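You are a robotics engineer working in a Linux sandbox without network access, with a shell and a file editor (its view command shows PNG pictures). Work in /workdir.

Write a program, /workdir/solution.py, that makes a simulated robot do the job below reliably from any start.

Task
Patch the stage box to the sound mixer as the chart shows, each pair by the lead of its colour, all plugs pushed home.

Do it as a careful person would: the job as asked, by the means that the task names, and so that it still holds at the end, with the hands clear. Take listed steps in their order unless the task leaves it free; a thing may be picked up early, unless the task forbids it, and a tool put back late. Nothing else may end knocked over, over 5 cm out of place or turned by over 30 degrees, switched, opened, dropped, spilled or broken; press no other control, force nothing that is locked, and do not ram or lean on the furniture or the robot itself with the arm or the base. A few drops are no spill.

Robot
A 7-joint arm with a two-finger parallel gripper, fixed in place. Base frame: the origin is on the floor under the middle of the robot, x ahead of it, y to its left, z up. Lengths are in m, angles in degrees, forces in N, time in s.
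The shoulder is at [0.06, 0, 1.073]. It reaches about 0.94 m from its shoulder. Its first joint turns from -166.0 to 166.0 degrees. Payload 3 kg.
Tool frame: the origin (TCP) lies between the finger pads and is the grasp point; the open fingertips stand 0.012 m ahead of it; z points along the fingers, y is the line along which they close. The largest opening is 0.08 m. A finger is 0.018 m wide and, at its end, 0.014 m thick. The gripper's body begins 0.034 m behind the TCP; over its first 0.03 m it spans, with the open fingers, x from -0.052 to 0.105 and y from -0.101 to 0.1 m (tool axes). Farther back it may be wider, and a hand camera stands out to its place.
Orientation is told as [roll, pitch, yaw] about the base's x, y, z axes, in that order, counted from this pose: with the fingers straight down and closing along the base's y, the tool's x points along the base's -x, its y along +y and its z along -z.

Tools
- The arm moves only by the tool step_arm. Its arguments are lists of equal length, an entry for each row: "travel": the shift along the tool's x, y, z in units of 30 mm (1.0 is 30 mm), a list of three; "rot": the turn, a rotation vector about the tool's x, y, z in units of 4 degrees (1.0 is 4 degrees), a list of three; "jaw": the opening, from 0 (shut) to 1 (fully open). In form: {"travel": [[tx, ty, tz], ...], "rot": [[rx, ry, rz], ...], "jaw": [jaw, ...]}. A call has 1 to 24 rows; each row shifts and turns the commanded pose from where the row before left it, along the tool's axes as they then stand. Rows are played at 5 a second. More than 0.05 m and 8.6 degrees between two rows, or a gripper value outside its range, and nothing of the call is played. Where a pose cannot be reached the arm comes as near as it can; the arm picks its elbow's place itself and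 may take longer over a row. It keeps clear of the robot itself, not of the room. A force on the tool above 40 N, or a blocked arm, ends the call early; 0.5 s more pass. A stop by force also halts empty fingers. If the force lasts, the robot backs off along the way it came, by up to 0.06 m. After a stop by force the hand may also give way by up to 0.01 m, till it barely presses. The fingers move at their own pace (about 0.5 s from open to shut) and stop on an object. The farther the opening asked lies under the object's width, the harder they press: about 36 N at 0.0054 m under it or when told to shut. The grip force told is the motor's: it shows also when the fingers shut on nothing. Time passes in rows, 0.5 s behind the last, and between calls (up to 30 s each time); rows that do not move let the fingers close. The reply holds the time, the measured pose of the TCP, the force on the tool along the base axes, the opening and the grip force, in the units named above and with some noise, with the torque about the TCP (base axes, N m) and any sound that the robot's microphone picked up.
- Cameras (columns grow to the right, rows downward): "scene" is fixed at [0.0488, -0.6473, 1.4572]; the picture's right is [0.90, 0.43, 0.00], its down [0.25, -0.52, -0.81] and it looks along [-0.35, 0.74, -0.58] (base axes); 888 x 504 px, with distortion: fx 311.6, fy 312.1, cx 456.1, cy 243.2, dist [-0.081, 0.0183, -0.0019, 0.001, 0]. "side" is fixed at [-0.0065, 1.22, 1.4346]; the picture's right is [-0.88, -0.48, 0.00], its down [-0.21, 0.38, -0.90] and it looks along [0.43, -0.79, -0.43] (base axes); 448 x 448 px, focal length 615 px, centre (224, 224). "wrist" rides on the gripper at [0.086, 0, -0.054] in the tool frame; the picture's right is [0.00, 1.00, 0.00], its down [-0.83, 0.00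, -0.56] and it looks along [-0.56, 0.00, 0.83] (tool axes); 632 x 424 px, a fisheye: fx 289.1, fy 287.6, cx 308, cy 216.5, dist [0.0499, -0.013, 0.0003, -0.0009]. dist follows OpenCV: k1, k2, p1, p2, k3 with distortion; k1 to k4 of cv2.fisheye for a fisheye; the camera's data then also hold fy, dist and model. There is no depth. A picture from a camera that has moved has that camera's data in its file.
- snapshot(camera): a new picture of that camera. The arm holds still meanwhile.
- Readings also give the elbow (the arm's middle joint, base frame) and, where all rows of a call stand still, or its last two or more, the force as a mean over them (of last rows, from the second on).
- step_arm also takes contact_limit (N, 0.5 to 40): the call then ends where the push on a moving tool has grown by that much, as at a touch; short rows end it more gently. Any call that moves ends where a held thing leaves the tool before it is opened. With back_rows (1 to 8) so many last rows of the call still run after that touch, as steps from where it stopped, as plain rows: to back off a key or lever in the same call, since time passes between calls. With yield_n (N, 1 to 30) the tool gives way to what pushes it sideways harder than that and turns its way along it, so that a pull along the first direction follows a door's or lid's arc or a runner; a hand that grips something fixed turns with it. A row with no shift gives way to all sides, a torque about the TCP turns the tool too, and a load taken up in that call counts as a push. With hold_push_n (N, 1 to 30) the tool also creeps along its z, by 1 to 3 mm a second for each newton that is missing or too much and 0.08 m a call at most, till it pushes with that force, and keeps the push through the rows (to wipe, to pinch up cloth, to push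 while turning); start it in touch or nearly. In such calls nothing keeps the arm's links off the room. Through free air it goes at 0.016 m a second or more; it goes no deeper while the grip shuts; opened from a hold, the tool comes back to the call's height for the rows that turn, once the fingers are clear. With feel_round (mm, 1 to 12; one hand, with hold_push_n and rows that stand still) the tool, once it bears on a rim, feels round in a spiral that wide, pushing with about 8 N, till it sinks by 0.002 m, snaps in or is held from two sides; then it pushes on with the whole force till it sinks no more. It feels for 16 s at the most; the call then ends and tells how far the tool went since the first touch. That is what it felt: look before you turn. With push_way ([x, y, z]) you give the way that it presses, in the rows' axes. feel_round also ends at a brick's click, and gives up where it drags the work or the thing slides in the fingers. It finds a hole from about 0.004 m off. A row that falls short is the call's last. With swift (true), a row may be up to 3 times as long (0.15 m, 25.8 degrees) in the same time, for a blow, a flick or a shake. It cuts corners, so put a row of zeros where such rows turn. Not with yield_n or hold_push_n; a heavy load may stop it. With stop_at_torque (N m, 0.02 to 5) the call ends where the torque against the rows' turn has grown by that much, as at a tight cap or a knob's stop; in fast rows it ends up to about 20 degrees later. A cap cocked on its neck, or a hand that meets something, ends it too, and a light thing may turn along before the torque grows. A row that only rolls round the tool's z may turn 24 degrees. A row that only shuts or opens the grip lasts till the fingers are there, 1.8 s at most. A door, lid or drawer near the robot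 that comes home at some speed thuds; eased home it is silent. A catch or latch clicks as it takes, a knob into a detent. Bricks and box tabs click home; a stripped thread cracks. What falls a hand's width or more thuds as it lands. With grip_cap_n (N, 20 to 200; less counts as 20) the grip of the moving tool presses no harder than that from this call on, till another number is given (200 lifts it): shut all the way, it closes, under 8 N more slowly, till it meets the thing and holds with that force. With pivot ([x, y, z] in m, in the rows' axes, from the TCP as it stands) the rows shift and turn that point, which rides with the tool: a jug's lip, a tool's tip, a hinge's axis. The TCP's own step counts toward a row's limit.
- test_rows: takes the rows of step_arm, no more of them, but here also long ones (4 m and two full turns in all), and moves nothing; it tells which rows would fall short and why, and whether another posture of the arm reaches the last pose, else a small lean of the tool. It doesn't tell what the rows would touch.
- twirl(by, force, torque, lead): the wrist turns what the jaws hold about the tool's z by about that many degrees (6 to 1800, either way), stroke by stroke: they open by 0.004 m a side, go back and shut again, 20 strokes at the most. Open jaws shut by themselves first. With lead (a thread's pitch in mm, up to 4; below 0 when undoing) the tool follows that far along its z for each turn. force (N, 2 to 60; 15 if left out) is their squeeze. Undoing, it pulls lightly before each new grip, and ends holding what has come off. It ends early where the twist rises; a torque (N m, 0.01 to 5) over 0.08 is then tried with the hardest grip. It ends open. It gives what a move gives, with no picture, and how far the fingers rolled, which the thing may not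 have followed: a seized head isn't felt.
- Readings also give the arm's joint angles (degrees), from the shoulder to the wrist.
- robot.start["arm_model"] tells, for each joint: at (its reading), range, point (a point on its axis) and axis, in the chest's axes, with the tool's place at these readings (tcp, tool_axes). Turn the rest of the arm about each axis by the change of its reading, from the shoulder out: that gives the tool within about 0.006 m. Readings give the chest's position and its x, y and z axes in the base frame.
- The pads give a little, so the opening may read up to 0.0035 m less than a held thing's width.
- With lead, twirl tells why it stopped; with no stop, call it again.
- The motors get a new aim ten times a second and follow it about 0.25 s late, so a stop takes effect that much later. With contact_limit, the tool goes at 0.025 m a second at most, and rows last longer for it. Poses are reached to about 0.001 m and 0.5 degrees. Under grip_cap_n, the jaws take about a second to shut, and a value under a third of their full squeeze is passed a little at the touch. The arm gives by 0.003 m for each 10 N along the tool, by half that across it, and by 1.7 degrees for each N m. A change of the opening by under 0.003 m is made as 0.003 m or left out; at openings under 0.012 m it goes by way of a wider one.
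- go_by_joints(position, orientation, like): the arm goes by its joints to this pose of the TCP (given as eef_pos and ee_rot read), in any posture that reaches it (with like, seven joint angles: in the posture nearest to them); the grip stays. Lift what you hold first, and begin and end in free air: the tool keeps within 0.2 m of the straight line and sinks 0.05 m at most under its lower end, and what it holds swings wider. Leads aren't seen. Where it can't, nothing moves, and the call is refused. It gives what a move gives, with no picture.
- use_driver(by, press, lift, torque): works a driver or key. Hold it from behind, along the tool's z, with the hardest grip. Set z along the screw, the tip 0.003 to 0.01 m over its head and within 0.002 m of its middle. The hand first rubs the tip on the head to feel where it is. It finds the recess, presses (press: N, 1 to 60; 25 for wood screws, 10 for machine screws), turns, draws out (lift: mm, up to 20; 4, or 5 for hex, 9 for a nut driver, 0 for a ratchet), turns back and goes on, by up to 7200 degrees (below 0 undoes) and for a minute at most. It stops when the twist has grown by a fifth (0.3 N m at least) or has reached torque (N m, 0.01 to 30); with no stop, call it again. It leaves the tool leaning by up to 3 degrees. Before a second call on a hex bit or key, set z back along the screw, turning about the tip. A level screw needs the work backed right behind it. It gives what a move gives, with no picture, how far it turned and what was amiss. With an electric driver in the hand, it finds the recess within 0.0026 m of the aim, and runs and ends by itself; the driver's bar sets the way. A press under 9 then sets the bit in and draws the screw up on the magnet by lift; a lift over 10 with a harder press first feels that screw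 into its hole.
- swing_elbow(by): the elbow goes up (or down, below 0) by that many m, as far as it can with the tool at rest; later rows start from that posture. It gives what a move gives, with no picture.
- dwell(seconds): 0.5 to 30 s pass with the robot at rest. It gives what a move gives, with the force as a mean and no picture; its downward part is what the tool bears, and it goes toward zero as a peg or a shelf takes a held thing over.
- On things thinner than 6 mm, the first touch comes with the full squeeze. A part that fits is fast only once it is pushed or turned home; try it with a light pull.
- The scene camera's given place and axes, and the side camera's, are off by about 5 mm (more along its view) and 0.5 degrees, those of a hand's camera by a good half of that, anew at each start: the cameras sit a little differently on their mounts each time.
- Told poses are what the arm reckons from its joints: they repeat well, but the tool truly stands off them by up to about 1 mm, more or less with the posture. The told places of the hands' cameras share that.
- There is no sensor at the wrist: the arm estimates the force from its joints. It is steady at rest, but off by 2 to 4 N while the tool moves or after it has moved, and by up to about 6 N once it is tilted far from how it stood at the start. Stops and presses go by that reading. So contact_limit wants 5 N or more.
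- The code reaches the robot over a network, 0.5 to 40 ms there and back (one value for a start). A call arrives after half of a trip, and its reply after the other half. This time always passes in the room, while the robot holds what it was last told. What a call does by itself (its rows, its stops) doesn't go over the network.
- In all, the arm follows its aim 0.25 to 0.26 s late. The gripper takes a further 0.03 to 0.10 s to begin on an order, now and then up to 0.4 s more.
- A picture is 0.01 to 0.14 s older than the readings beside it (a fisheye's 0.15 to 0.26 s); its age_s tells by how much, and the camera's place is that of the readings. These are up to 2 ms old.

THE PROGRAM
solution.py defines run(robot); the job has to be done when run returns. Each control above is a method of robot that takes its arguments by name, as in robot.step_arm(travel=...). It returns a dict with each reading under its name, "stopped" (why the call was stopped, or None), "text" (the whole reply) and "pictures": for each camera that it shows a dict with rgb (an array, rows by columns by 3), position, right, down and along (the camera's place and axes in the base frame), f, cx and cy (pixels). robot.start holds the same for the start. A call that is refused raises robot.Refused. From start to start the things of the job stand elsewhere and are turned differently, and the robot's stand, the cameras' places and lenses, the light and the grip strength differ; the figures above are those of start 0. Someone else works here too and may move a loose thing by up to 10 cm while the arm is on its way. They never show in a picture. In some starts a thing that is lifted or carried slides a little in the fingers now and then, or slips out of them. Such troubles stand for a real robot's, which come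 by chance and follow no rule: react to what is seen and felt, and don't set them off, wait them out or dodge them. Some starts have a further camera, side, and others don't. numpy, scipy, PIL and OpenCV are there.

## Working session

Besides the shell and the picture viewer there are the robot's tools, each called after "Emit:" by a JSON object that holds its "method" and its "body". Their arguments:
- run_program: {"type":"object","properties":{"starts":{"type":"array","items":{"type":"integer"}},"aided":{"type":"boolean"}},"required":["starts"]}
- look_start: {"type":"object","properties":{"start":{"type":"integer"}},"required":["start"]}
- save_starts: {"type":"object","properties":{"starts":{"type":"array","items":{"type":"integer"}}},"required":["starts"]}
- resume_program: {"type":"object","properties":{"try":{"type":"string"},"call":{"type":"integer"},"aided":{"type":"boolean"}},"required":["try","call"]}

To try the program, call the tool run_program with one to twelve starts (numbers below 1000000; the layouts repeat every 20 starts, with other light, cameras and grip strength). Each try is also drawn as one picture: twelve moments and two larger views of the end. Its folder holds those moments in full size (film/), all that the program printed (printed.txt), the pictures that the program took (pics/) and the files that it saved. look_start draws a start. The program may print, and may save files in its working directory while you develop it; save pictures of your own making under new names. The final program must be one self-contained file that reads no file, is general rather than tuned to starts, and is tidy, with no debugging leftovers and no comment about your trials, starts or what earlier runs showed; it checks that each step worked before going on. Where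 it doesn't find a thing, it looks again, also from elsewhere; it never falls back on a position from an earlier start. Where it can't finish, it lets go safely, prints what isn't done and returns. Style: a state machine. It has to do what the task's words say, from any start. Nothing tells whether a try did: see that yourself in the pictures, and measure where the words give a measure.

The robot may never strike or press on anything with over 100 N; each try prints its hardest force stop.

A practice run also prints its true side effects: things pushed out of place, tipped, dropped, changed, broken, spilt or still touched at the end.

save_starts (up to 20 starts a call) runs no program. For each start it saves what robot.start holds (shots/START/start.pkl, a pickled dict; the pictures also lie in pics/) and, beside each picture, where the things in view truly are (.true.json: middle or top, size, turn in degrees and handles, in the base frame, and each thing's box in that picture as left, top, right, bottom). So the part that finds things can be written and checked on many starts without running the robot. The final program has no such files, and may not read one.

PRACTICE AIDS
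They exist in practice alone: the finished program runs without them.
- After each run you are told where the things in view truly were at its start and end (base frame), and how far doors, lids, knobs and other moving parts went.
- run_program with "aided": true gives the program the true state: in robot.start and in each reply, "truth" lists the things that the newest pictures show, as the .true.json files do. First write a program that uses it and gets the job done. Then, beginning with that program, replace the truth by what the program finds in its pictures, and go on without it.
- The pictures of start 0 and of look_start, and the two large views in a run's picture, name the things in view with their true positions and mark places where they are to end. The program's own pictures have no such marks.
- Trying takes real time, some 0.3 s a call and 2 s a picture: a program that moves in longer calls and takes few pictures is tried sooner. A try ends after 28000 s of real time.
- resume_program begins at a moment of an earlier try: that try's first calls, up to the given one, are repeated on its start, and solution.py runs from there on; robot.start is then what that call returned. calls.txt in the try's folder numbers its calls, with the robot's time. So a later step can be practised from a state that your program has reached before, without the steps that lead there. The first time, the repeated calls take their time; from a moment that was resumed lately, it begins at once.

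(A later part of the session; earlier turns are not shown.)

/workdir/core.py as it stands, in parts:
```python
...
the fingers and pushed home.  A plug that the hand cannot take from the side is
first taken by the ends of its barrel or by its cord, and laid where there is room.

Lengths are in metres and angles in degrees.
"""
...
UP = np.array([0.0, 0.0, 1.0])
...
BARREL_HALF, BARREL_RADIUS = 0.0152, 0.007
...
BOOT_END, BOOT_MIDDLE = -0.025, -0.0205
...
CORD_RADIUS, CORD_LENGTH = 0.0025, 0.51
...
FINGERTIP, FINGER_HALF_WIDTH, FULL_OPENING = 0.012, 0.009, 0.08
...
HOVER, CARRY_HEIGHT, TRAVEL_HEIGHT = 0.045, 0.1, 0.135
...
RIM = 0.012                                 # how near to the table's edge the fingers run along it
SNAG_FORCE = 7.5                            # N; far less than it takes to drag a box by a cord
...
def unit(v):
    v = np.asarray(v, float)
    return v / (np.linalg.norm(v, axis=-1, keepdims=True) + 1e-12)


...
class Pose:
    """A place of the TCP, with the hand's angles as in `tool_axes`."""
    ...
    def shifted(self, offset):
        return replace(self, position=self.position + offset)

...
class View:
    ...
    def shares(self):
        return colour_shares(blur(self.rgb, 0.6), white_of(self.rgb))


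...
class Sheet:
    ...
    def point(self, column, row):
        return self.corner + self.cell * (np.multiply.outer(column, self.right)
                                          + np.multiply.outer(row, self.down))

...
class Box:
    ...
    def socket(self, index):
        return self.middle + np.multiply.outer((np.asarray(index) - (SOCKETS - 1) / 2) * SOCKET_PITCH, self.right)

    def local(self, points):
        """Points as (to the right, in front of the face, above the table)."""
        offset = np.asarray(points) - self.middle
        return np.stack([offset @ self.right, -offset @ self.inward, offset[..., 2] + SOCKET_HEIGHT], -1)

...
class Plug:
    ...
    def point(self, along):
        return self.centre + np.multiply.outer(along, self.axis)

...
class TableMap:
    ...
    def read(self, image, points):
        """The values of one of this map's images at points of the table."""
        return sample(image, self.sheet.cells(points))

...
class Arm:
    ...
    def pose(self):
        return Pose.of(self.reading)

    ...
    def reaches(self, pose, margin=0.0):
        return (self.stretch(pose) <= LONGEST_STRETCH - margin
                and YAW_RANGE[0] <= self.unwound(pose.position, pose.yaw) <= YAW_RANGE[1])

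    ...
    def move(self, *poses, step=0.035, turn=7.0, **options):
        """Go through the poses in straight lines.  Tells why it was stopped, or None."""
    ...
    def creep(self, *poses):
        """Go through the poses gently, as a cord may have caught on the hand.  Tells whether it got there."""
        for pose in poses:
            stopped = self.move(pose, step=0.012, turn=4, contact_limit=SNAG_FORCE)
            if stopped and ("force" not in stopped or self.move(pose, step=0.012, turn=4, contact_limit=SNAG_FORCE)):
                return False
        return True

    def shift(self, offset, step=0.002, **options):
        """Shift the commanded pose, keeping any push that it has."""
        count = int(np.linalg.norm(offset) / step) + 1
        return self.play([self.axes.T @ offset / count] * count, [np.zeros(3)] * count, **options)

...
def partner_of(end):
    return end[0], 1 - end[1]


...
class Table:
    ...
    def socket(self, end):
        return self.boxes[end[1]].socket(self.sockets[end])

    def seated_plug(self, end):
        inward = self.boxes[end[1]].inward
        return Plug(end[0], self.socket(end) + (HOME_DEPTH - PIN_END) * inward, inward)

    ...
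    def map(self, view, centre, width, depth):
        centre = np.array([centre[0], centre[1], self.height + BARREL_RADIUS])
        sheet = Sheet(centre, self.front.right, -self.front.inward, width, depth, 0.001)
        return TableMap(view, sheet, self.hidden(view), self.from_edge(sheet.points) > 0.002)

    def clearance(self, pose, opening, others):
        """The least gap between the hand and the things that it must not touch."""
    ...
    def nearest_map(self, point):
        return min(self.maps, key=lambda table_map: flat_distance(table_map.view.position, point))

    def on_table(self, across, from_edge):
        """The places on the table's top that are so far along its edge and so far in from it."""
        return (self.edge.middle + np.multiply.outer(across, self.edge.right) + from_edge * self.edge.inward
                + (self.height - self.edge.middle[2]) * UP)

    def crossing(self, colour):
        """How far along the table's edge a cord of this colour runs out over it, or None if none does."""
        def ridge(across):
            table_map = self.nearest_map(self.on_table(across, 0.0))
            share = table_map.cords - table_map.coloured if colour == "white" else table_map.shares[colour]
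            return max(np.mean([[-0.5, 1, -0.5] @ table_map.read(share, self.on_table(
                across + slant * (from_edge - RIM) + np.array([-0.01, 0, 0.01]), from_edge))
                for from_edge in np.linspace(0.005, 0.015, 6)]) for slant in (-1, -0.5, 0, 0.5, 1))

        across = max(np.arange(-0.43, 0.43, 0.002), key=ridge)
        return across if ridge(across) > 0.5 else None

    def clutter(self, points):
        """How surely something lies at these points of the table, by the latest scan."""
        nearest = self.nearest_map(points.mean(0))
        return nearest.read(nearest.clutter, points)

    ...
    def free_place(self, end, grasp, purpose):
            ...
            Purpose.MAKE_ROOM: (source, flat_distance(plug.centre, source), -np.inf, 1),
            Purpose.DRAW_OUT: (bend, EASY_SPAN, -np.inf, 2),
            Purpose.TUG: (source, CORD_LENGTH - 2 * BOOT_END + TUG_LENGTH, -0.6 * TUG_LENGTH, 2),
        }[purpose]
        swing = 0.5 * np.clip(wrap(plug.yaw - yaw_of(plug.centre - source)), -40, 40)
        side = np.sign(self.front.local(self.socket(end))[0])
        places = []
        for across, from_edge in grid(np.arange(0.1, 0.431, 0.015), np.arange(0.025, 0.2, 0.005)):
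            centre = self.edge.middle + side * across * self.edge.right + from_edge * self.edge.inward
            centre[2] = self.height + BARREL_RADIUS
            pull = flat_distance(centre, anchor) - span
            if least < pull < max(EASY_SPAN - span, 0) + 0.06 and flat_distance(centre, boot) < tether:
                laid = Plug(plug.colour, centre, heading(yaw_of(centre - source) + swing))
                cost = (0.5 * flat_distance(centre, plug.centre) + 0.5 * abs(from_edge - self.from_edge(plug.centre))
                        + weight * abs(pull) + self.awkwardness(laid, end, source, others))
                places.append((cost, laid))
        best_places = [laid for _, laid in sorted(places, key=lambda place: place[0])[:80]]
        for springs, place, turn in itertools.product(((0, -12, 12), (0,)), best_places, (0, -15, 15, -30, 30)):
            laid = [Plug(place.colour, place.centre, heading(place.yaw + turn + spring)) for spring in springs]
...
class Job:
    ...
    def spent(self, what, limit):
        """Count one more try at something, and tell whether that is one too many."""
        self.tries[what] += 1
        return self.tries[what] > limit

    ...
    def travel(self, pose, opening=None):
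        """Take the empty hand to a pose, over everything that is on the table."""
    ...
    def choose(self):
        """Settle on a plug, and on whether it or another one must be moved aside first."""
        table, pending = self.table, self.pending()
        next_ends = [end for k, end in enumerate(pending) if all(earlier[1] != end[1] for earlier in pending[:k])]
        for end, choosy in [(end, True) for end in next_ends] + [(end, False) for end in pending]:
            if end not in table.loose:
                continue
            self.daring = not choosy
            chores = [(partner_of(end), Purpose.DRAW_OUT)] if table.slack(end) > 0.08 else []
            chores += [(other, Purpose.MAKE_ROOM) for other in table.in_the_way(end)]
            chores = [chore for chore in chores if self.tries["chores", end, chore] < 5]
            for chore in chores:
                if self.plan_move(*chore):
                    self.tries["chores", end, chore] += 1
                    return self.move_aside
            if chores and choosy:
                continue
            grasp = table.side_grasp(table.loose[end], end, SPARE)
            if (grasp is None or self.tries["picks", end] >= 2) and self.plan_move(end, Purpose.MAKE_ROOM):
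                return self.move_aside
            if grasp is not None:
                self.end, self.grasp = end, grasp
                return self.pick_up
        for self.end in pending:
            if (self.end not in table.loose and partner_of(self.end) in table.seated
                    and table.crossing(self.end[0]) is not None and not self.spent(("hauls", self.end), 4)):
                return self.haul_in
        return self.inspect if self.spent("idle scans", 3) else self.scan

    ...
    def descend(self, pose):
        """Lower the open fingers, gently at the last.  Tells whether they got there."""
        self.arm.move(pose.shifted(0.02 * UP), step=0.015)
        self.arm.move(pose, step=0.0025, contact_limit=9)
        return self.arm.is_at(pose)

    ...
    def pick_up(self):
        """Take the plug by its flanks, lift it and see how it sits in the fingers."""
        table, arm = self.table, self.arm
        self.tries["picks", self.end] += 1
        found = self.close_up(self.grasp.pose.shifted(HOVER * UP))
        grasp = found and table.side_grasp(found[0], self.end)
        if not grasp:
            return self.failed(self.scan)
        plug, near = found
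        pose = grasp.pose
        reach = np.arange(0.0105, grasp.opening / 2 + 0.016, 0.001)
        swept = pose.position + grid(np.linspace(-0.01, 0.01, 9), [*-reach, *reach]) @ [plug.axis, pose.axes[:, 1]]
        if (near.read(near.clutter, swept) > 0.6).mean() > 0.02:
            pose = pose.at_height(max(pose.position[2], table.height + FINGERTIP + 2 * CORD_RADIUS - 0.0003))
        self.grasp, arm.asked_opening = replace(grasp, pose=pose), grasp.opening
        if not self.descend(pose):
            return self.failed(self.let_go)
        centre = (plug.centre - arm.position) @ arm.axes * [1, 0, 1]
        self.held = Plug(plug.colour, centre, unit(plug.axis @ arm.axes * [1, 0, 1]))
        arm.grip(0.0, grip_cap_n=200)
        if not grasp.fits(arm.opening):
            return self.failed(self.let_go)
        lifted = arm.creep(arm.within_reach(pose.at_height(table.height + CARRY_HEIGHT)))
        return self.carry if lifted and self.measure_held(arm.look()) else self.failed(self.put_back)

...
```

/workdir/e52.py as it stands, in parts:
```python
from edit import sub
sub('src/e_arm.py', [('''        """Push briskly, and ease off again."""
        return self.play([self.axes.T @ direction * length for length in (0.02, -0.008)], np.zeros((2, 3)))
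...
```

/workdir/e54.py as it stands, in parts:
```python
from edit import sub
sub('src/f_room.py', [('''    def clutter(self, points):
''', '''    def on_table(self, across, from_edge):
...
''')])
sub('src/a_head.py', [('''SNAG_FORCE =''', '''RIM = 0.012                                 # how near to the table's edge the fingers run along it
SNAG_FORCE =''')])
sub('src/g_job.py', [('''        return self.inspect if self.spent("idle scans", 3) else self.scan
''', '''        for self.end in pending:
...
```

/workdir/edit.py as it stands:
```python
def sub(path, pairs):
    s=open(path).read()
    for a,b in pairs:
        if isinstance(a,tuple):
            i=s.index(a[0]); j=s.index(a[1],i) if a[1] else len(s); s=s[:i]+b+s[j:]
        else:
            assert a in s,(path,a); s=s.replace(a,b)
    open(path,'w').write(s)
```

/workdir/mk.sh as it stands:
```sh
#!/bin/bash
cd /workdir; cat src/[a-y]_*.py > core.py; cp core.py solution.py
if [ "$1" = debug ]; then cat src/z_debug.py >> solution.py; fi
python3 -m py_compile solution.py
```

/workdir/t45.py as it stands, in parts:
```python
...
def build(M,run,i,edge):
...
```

```bash
cd /workdir && cat runs/055*/printed.txt | head; cat t46.py; cat > e55.py <<'EOF'
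from edit import sub
sub('src/f_room.py', [
('''        return (self.edge.middle + np.multiply.outer(across, self.edge.right) + from_edge * self.edge.inward
                + (self.height - self.edge.middle[2]) * UP)
''', '''        return (self.edge.middle + (self.height - self.edge.middle[2]) * UP
                + np.multiply.outer(across, self.edge.right) + np.multiply.outer(from_edge, self.edge.inward))
'''),
('''        def ridge(across):
            table_map = self.nearest_map(self.on_table(across, 0.0))
            share = table_map.cords - table_map.coloured if colour == "white" else table_map.shares[colour]
            return max(np.mean([[-0.5, 1, -0.5] @ table_map.read(share, self.on_table(
                across + slant * (from_edge - RIM) + np.array([-0.01, 0, 0.01]), from_edge))
                for from_edge in np.linspace(0.005, 0.015, 6)]) for slant in (-1, -0.5, 0, 0.5, 1))

''', '''        from_edge, slant, aside = np.meshgrid(np.linspace(0.005, 0.015, 6), np.linspace(-1, 1, 5), [-0.01, 0, 0.01])

        def ridge(across):
            table_map = self.nearest_map(self.on_table(across, 0.0))
            share = table_map.cords - table_map.coloured if colour == "white" else table_map.shares[colour]
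            seen = table_map.read(share, self.on_table(across + slant * (from_edge - RIM) + aside, from_edge))
            return (seen @ [-0.5, 1, -0.5]).mean(1).max()

'''),
('''    def clutter(self, points):
''', '''    def haul_path(self, end):
        """Poses that run the shut fingers along the edge and inward, to haul up this end's hanging plug, or None."""
        across, partner = self.crossing(end[0]), partner_of(end)
        if across is None or partner not in self.seated:
            return None
        side = np.sign(self.front.local(self.socket(end))[0])
        boot = self.edge.local(self.seated_plug(partner).point(BOOT_END))[0]
        far = np.clip(boot + 0.95 * CORD_LENGTH * side, -0.43, 0.43)
        for from_edge in (0.13, 0.1, 0.07):
            stops = (across - 0.035 * side, RIM), (far - 0.16 * side, RIM), (far, from_edge)
            path = [Pose(self.on_table(*stop) + (FINGERTIP + 0.0012) * UP, self.edge.yaw - 55 * side) for stop in stops]
            if all(self.arm.reaches(pose) and self.clearance(pose, 0.0, []) > 0 for pose in path):
                return path
        return None

    def clutter(self, points):
'''),
('''            centre = self.edge.middle + side * across * self.edge.right + from_edge * self.edge.inward
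            centre[2] = self.height + BARREL_RADIUS
''', '''            centre = self.on_table(side * across, from_edge) + BARREL_RADIUS * UP
'''),
])
sub('src/e_arm.py', [
('''    def shift(self, offset, step=0.002, **options):
''', '''    def drag(self, pose):
        """Go to a pose against a cord that catches now and then, easing off each time.  Tells whether it got there."""
        for _ in range(12):
            if not self.move(pose, step=0.005, contact_limit=SNAG_FORCE):
                return True
            self.shift(-0.004 * unit(pose.position - self.position))
            if np.linalg.norm(self.reading["wrist_force"]) > 2 * SNAG_FORCE:
                break
        return False

    def shift(self, offset, step=0.002, **options):
'''),
])
sub('src/g_job.py', [
('''            if (self.end not in table.loose and partner_of(self.end) in table.seated
                    and table.crossing(self.end[0]) is not None and not self.spent(("hauls", self.end), 4)):
                return self.haul_in
''', '''            if self.end not in table.loose and table.haul_path(self.end) and not self.spent(("hauls", self.end), 4):
                return self.haul_in
'''),
('''        table, arm = self.table, self.arm
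        side = np.sign(table.front.local(table.socket(self.end))[0])
        boot = table.seated_plug(partner_of(self.end)).point(BOOT_END)
        far = np.clip(table.edge.local(boot)[0] + 0.95 * CORD_LENGTH * side, -0.43, 0.43)
        stops = (table.crossing(self.end[0]) - 0.035 * side, RIM), (far - 0.12 * side, RIM), (far, 0.13)
        first, *path = (Pose(table.on_table(*stop) + (FINGERTIP + 0.001) * UP, table.edge.yaw) for stop in stops)
        if not self.travel(first.shifted(HOVER * UP), 0.0) and self.descend(first):
            arm.creep(*map(arm.within_reach, path))
        self.parted = arm.pose
''', '''        start, bend, finish = self.table.haul_path(self.end)
        if not self.travel(start.shifted(HOVER * UP), 0.0) and self.descend(start) and self.arm.drag(bend):
            self.arm.drag(finish)
        self.parted = self.arm.pose
'''),
])
EOF
PYTHONPATH=. python e55.py && ./mk.sh && awk 'length>120' core.py; python t46.py 2>&1 | tail
```

```text
-169:0/-0/0! -200:0/1/-1! -206:-0/0/0! -262:2/1/-1 -424:0/0/0

import sys,time
from t45 import *
for run,i in eval(sys.argv[1]):
    lines=open(f'runs/{run}/trace.txt').read().split('\n'); e=[l for l in lines if l.startswith('   edge')][0].split()
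    L,V,T=build(core,run,i,(abs(float(e[1]))/1000,float(e[2]))); t=time.time()
    print(run,i,len(T.maps),{c:T.crossing(c) for c in core.COLOURS},time.time()-t)
Traceback (most recent call last):
  File "/workdir/t46.py", line 3, in <module>
    for run,i in eval(sys.argv[1]):
                      ~~~~~~~~^^^
IndexError: list index out of range
```

```bash
cd /workdir && cat t45.py | head -40; grep -n "^scan\|  pic" runs/051_start1124/trace.txt | tail -60 | tr '\n' ' '
```

```text
import sys,re,glob,pickle
from common_dev import *
import core, core_old
from multiprocessing import Pool
def build(M,run,i,edge):
    L,V=run_views(run,M.View); k=int(run.split('start')[1])
    class R: start=load(k%20); Refused=Exception
    arm=M.Arm(R); arm.reading=L[i]['reading']; t=L[i]['table']
    B=[M.Box(*b) for b in t['boxes']]; f=M.between(B)
    T=M.Table(arm,B,None,M.Box(f.middle-edge[0]*f.inward,edge[1])); T.sockets=t['sockets']; T.seated=t['seated']
    T.loose={e:M.Plug(**p) for e,p in t['loose'].items()}
    j=i
    while L[j]['state']=='scan':
        v=V[j]; a=np.sign(T.front.local(v.position)[0])*0.2
        T.maps.append(T.map(v,T.front.middle+a*T.front.right-0.14*T.front.inward,0.56,0.42)); j-=1
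    return L,V,T
def one(run):
    out=[]; lines=open(f'runs/{run}/trace.txt').read().split('\n')
    e=[l for l in lines if l.startswith('   edge')][0].split(); edge=(abs(float(e[1]))/1000,float(e[2]))
    pic=0; last=None
    for n,l in enumerate(lines):
        if l.startswith('  pic'): pic=int(l.split()[1])
        if l.startswith('choose') and lines[n-1].startswith('   '): last=pic
        m=re.match(r"  place \('(\w+)', (\d)\) (\w+) .*-> \(",l)
        if not m: continue
        end=(m[1],int(m[2])); nxt=[x.split()[0] for x in lines[n:n+25] if x and x[0]!=' '][0]
        res=[]
        for M in (core_old,core):
            L,V,T=build(M,run,last,edge)
            if (end[0],1-end[1]) not in T.seated or end not in T.loose: break
            p=T.loose[end]; gs=T.grasps_to_move(p,T.nearest_map(p.centre),0.0,True)
            pl=None
            for g in gs:
                pl=T.free_place(end,g,M.Purpose[m[3]])
                if pl is not None: break
            boot=T.seated_plug((end[0],1-end[1])).point(M.BOOT_END)
            res.append(None if pl is None else (np.round(T.front.local(pl.position)[:2]*1000).astype(int).tolist(),round(M.flat_distance(pl.position,boot),3)))
        if len(res)==2 and (res[0]!=res[1] or nxt=='put_back'): out.append(f"{run} pic{pic} {end} {nxt} from {np.round(T.front.local(p.centre)[:2]*1000).astype(int).tolist()} old {res[0]} new {res[1]}")
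        elif len(res)==2: out.append(None)
    return out
428:scan  call658 t944 429:  pic 112 430:  pic 113 431:  pic 114 432:  pic 115 433:  pic 116 434:  pic 117 436:  pic 118 438:  pic 119 440:  pic 120 444:  pic 121 449:  pic 122 453:  pic 123 461:  pic 124 466:scan  call717 t1024 467:  pic 125 468:  pic 126 470:  pic 127 471:  pic 128 472:  pic 129 473:  pic 130 475:  pic 131 476:  pic 132 478:  pic 133 481:scan  call745 t1060 482:  pic 134 484:  pic 135 485:  pic 136 486:  pic 137 487:  pic 138 488:  pic 139 489:  pic 140 491:  pic 141 493:  pic 142 496:scan  call772 t1097 497:  pic 143 499:  pic 144 500:  pic 145 501:  pic 146 502:  pic 147 503:  pic 148 504:  pic 149 506:  pic 150 508:  pic 151 511:scan  call799 t1135 512:  pic 152 514:  pic 153 515:  pic 154 516:  pic 155 517:  pic 156 518:  pic 157 519:  pic 158 521:  pic 159 523:  pic 160 527:  pic 161 528:  pic 162 541:  pic 163 554:  pic 164 556:  pic 165 569:  pic 166 
```

```bash
cd /workdir && cat > t47.py <<'EOF'
import sys,time
from t45 import *
for run,i in eval(sys.argv[1]):
    lines=open(f'runs/{run}/trace.txt').read().split('\n'); e=[l for l in lines if l.startswith('   edge')][0].split()
    L,V,T=build(core,run,i,(abs(float(e[1]))/1000,float(e[2]))); t=time.time()
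    print(run,i,len(T.maps),{c:T.crossing(c) for c in core.COLOURS},time.time()-t)
    for end in T.sockets:
        S=set(T.seated); T.seated=(S|{core.partner_of(end)})-{end}; c=T.crossing; T.crossing=lambda col:0.0
        p=T.haul_path(end); del T.crossing; T.seated=S
        print(end, None if p is None else [np.round(T.edge.local(x.position)[:2],3).tolist() for x in p])
EOF
python t47.py "[('051_start1124',133)]"; python mkres.py 051_start1124 717
```

```text
051_start1124 133 9 {'red': None, 'orange': None, 'yellow': np.float64(0.014000000000000401), 'green': None, 'blue': None, 'white': None} 0.2315220832824707
('red', 0) [[0.035, -0.012], [-0.221, -0.012], [-0.381, -0.13]]
('red', 1) [[-0.035, -0.012], [0.079, -0.012], [0.239, -0.1]]
('yellow', 0) [[0.035, -0.012], [-0.261, -0.012], [-0.421, -0.13]]
('yellow', 1) [[-0.035, -0.012], [0.119, -0.012], [0.279, -0.1]]
('green', 0) [[0.035, -0.012], [-0.141, -0.012], [-0.301, -0.13]]
('green', 1) [[-0.035, -0.012], [0.159, -0.012], [0.319, -0.1]]
('blue', 0) [[0.035, -0.012], [-0.101, -0.012], [-0.261, -0.13]]
('blue', 1) [[-0.035, -0.012], [0.199, -0.012], [0.359, -0.13]]
('white', 0) [[0.035, -0.012], [-0.181, -0.012], [-0.341, -0.13]]
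('white', 1) [[-0.035, -0.012], [0.239, -0.012], [0.399, -0.13]]
('orange', 0) [[0.035, -0.012], [-0.061, -0.012], [-0.221, -0.1]]
('orange', 1) [[-0.035, -0.012], [0.27, -0.012], [0.43, -0.13]]
11 seated
```

Emit:
{"method": "resume_program", "body": {"try": "051_start1124", "call": 717}}

```text
start 1124: the program ran to its end; ended at 1356 s after 227 calls; force stops 0; side effects: none; picture: runs/056_start1124/film.png
truly, at the start (base frame, m): red lead middle [0.346, 0.512, 0.743]; red plug middle [0.137, 0.712, 0.747], turned -134.0 degrees; red plug middle [0.557, 0.312, 0.747], turned 47.0 degrees; yellow lead middle [0.43, 0.303, 0.743]; yellow plug middle [0.225, 0.509, 0.747], turned -137.0 degrees; yellow plug middle [0.635, 0.099, 0.747], turned 47.0 degrees; green lead middle [0.399, 0.579, 0.743]; green plug middle [0.23, 0.808, 0.747], turned 26.0 degrees; green plug middle [0.594, 0.365, 0.747], turned -143.0 degrees; blue lead middle [0.427, 0.417, 0.743]; blue plug middle [0.218, 0.618, 0.747], turned 55.0 degrees; blue plug middle [0.636, 0.216, 0.747], turned -136.0 degrees; white lead middle [0.484, 0.472, 0.743]; white plug middle [0.257, 0.652, 0.747], turned 59.0 degrees; white plug middle [0.711, 0.292, 0.747], turned -139.0 degrees; orange lead middle [0.273, 0.504, 0.743]
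truly, at the end (base frame, m): red lead middle [0.316, 0.519, 0.758]; red plug middle [0.291, 0.737, 0.78], turned -21.0 degrees; red plug middle [0.522, 0.478, 0.78], turned 135.0 degrees; yellow lead middle [0.284, 0.533, 0.76]; yellow plug middle [0.317, 0.706, 0.78], turned -48.0 degrees; yellow plug middle [0.495, 0.507, 0.78], turned -52.0 degrees; green lead middle [0.365, 0.468, 0.756]; green plug middle [0.343, 0.676, 0.78], turned -49.0 degrees; green plug middle [0.577, 0.42, 0.78], turned -47.0 degrees; blue lead middle [0.392, 0.432, 0.76]; blue plug middle [0.369, 0.646, 0.78], turned -47.0 degrees; blue plug middle [0.605, 0.391, 0.78], turned -47.0 degrees; white lead middle [0.39, 0.452, 0.756]; white plug middle [0.395, 0.615, 0.78], turned -48.0 degrees; white plug middle [0.55, 0.449, 0.78], turned -46.0 degrees; orange lead middle [0.423, 0.383, 0.759]
All leads are plugged in as the chart shows.
hay0 hay0 hay0 may0 y0 | pics 42 calls 227 cpu 29 track min 0.82 margin 0.33
```

```bash
cd /workdir; grep -v "^  pic\|  fit" runs/056_start1124/trace.txt | cut -c1-220 | head -90
```

```text
scan  call0 t1024
  track [[0.5, -1.1], [0.5, -1.1]]
  track [[0.1, 1.8], [0.1, 1.8]]
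  track [[-0.2, 0.9], [-0.2, 0.9]]
  track [[-0.1, -2.0], [-0.1, -1.5]]
  track [[-0.4, 0.7], [-0.4, 0.7]]
   edge 235.7 45.0104908722692
   
choose  call28 t1062
haul_in ('yellow', 0) call28 t1062
  descend True miss[0.3, 0.3, 0.4] F[1.4, -0.7, 2.2]
  call33 t1073 {'contact_limit': 7.5} F[-0.1, -1.3, 2.7] op0.0 rot[-0.2, 0.1, 100.0] heard=None stop=stopped in row 3: the force on the tool changed by as much as was asked; the commanded pose now lies on the row's line,
  call35 t1075 {'contact_limit': 7.5} F[0.3, -0.7, 0.7] op0.0 rot[-0.2, 0.1, 100.0] heard=None stop=stopped in row 3: the force on the tool changed by as much as was asked; the commanded pose now lies on the row's line, 
  call37 t1077 {'contact_limit': 7.5} F[0.0, -0.5, -0.3] op0.0 rot[-0.2, 0.1, 100.0] heard=None stop=stopped in row 3: the force on the tool changed by as much as was asked; the commanded pose now lies on the row's line,
  call39 t1079 {'contact_limit': 7.5} F[0.2, -0.5, 0.0] op0.0 rot[-0.2, 0.1, 100.0] heard=None stop=stopped in row 2: the force on the tool changed by as much as was asked; the commanded pose now lies on the row's line, 
  call41 t1081 {'contact_limit': 7.5} F[0.3, -0.1, -0.3] op0.0 rot[-0.2, 0.1, 100.0] heard=None stop=stopped in row 3: the force on the tool changed by as much as was asked; the commanded pose now lies on the row's line,
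  call43 t1083 {'contact_limit': 7.5} F[0.4, -1.0, 1.9] op0.0 rot[-0.2, 0.1, 100.0] heard=None stop=stopped in row 3: the force on the tool changed by as much as was asked; the commanded pose now lies on the row's line, 
  call45 t1085 {'contact_limit': 7.5} F[0.2, 0.9, -0.1] op0.0 rot[-0.2, 0.1, 100.0] heard=None stop=stopped in row 2: the force on the tool changed by as much as was asked; the commanded pose now lies on the row's line, 
  call47 t1087 {'contact_limit': 7.5} F[-0.2, 0.7, 0.1] op0.0 rot[-0.2, 0.1, 100.0] heard=None stop=stopped in row 3: the force on the tool changed by as much as was asked; the commanded pose now lies on the row's line, 
  call49 t1089 {'contact_limit': 7.5} F[-0.5, -0.2, 1.5] op0.0 rot[-0.1, 0.1, 100.0] heard=None stop=stopped in row 3: the force on the tool changed by as much as was asked; the commanded pose now lies on the row's line,
  call51 t1091 {'contact_limit': 7.5} F[-0.2, 0.2, -0.4] op0.0 rot[-0.2, 0.1, 100.0] heard=None stop=stopped in row 3: the force on the tool changed by as much as was asked; the commanded pose now lies on the row's line,
  call53 t1093 {'contact_limit': 7.5} F[0.3, 0.4, 0.0] op0.0 rot[-0.2, 0.1, 100.0] heard=None stop=stopped in row 2: the force on the tool changed by as much as was asked; the commanded pose now lies on the row's line, a
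  call55 t1095 {'contact_limit': 7.5} F[-0.3, 0.5, 0.0] op0.0 rot[-0.2, 0.1, 100.0] heard=None stop=stopped in row 3: the force on the tool changed by as much as was asked; the commanded pose now lies on the row's line, 
scan  call57 t1098
  track [[-0.3, 0.7], [-0.3, 1.1]]
  track [[0.3, 1.9], [0.3, 1.5]]
  track [[-0.3, -1.7], [-0.3, -1.7]]
   
choose  call85 t1138
haul_in ('yellow', 0) call85 t1138
  call89 t1148 {'contact_limit': 9} F[0.1, 0.5, 2.9] op0.0 rot[-0.2, 0.2, 99.6] heard=None stop=stopped in row 9: the force on the tool changed by as much as was asked; the commanded pose now lies on the row's line, as f
  descend False miss[-0.6, -0.8, -3.9] F[0.1, 0.5, 2.9]
scan  call90 t1150
  track [[-0.0, 1.3], [-0.0, 1.3]]
  track [[0.2, -1.7], [0.2, -1.3]]
   
choose  call118 t1189
haul_in ('yellow', 0) call118 t1189
  descend True miss[-0.4, 0.5, -0.3] F[-0.2, 0.0, 1.0]
  call123 t1200 {'contact_limit': 7.5} F[-0.1, 0.2, -0.7] op0.0 rot[-0.2, 0.0, 100.1] heard=None stop=stopped in row 2: the force on the tool changed by as much as was asked; the commanded pose now lies on the row's line
  call125 t1204 {'contact_limit': 7.5} F[-0.5, 0.7, 0.0] op0.0 rot[-0.1, 0.0, 100.1] heard=None stop=stopped in row 12: the force on the tool changed by as much as was asked; the commanded pose now lies on the row's line
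  call127 t1209 {'contact_limit': 7.5} F[-1.0, 0.2, -0.2] op0.0 rot[-0.2, 0.0, 100.1] heard=None stop=stopped in row 19: the force on the tool changed by as much as was asked; the commanded pose now lies on the row's lin
  call129 t1214 {'contact_limit': 7.5} F[0.1, -0.1, 0.4] op0.0 rot[-0.2, 0.0, 100.1] heard=None stop=stopped in row 17: the force on the tool changed by as much as was asked; the commanded pose now lies on the row's line
  call131 t1217 {'contact_limit': 7.5} F[0.0, -0.7, -0.2] op0.0 rot[0.3, 0.0, 99.9] heard=None stop=stopped in row 7: the force on the tool changed by as much as was asked; the commanded pose now lies on the row's line, 
  call133 t1219 {'contact_limit': 7.5} F[-0.7, -0.4, 0.0] op0.0 rot[0.3, 0.1, 100.4] heard=None stop=stopped in row 2: the force on the tool changed by as much as was asked; the commanded pose now lies on the row's line,
  call135 t1222 {'contact_limit': 7.5} F[-0.1, 0.3, -0.3] op0.0 rot[-0.3, 0.1, 100.0] heard=None stop=stopped in row 9: the force on the tool changed by as much as was asked; the commanded pose now lies on the row's line
  call137 t1225 {'contact_limit': 7.5} F[-0.1, -0.8, 0.0] op0.0 rot[-0.3, 0.3, 99.7] heard=None stop=stopped in row 6: the force on the tool changed by as much as was asked; the commanded pose now lies on the row's line,
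scan  call142 t1240
   y0:0.87(-454,113,86)
choose  call149 t1252
move_aside ('yellow', 0) call149 t1252
  place ('yellow', 0) MAKE_ROOM grasp op0.044 yaw-4 lean10 roll0 w30 -> ([-433.8, 143.7], 1) 0.3s
  descend True miss[-0.0, 0.2, 0.0] F[0.0, 0.3, 0.2]
  call156 t1265 {'grip_cap_n': 20} F[-0.1, -0.8, 0.1] op0.029 rot[-0.4, -9.9, 38.5] heard=None stop=None 
let_go ('yellow', 0) call161 t1272
scan  call163 t1276
   y0:0.91(-436,140,85)
choose  call170 t1288
pick_up ('yellow', 0) call170 t1288
  descend True miss[-0.0, -0.5, -0.7] F[-1.3, 0.0, 0.5]
  call176 t1299 {'grip_cap_n': 200} F[-0.4, 0.5, 0.2] op0.0128 rot[-0.3, -4.0, 125.8] heard=None stop=None 
carry ('yellow', 0) call178 t1303
aim ('yellow', 0) call180 t1309
  held [-1.9, 0.8, 10.6] [-0.9973  0.0071  0.0734] hole [-0.3, 0.4, -0.3]
insert ('yellow', 0) call183 t1312
  call185 t1317 {'contact_limit': 15} F[1.3, 0.3, -0.6] op0.0128 rot[-0.4, -3.8, 40.2] heard=None stop=stopped in row 7: the force on the tool changed by as much as was asked; the commanded pose now lies on the row's lin
  push from 18.1 way 15.4 most 24 stiff False: -0.1/3 -0.1/8 0.3/10 0.8/12 1.1/13 1.7/14 2.8/14 4.3/14 5.5/14 6.6/15 7.7/15 9.1/15 10.7/16 11.6/17* 12.3/16 12.8/22 12.9/24 grip 28.7
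release ('yellow', 0) call202 t1329
check ('yellow', 0) call205 t1333
  gap ('yellow', 0) 0.6 heard=snap
scan  call207 t1335
   y0:0.91(-436,140,85)
inspect ('yellow', 0) call207 t1335
  gap ('red', 0) 1.0 heard=snap
  gap ('yellow', 0) 0.5 heard=snap
  gap ('green', 0) 0.6 heard=snap
  gap ('blue', 0) 1.0 heard=snap
  gap ('white', 0) -0.2 heard=snap
  gap ('orange', 0) 0.4 heard=snap
  gap ('red', 1) -0.3 heard=snap
  gap ('yellow', 1) -0.7 heard=snap
  gap ('white', 1) -0.9 heard=snap
  gap ('green', 1) -0.8 heard=snap
  gap ('blue', 1) -0.2 heard=snap
  gap ('orange', 1) -0.3 heard=snap
wind_up ('yellow', 0) call226 t1354
```

View /workdir/runs/056_start1124/film.png

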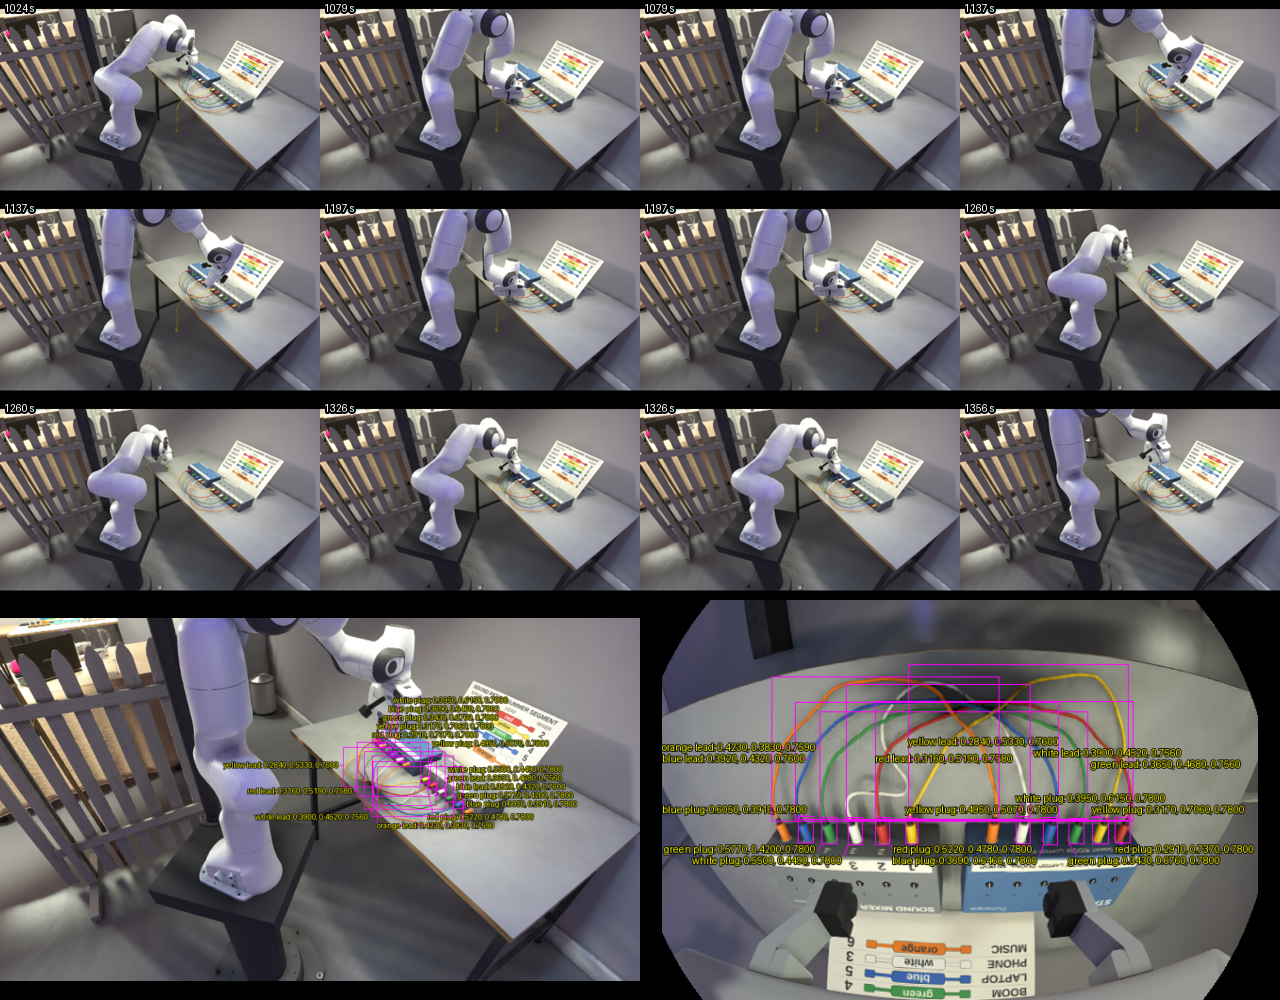

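```bash
cd /workdir && cat > e56.py <<'EOF'
from edit import sub
sub('src/g_job.py', [('not self.spent(("hauls", self.end), 4)', 'not self.spent(("hauls", self.end), 6)')])
sub('src/a_head.py', [('''first taken by the ends of its barrel or by its cord, and laid where there is room.
''', '''first taken by the ends of its barrel or by its cord, and laid where there is room.
One that hangs over the table's edge is hauled up by its cord.
''')])
EOF
PYTHONPATH=. python e56.py && ./mk.sh && awk 'length>120' core.py; cp -r src src_bak_057; cp solution.py cand_057.py; ls runs/056_start1124; cat ends.py; cat src/b_boxes.py src/c_chart.py src/d_plugs.py | grep -n "#" | head -40; python -m pyflakes solution.py 2>&1 | head
```

```text
calls.txt
film
film.png
log.pkl
pics
printed.txt
solution.py
trace.txt
# last four wrist pictures (the inspection's close views) of several runs
import sys,glob,cv2,numpy as np
rows=[]
for d in sys.argv[1:]:
    P=sorted(glob.glob(f'runs/{d}/pics/*wrist*.png'),key=lambda p:int(p.split('/')[-1].split('_')[0]))
    ims=[cv2.imread(P[i])[110:330,130:490] for i in (-5,-4,-2,-1)]
    ims=[cv2.rotate(np.clip(im*min(3,200/np.percentile(im,90)),0,255).astype(np.uint8),cv2.ROTATE_180) for im in ims]
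    r=np.hstack(ims); cv2.putText(r,d,(4,14),0,0.5,(255,0,255)); rows.append(r)
cv2.imwrite('view/ends.png',np.vstack(rows))
1:# --------------------------------------------------------------------------
2:# The boxes
3:# --------------------------------------------------------------------------
224:# --------------------------------------------------------------------------
225:# The chart
226:# --------------------------------------------------------------------------
339:# --------------------------------------------------------------------------
340:# The plugs
341:# --------------------------------------------------------------------------
python3.13: No module named pyflakes
```

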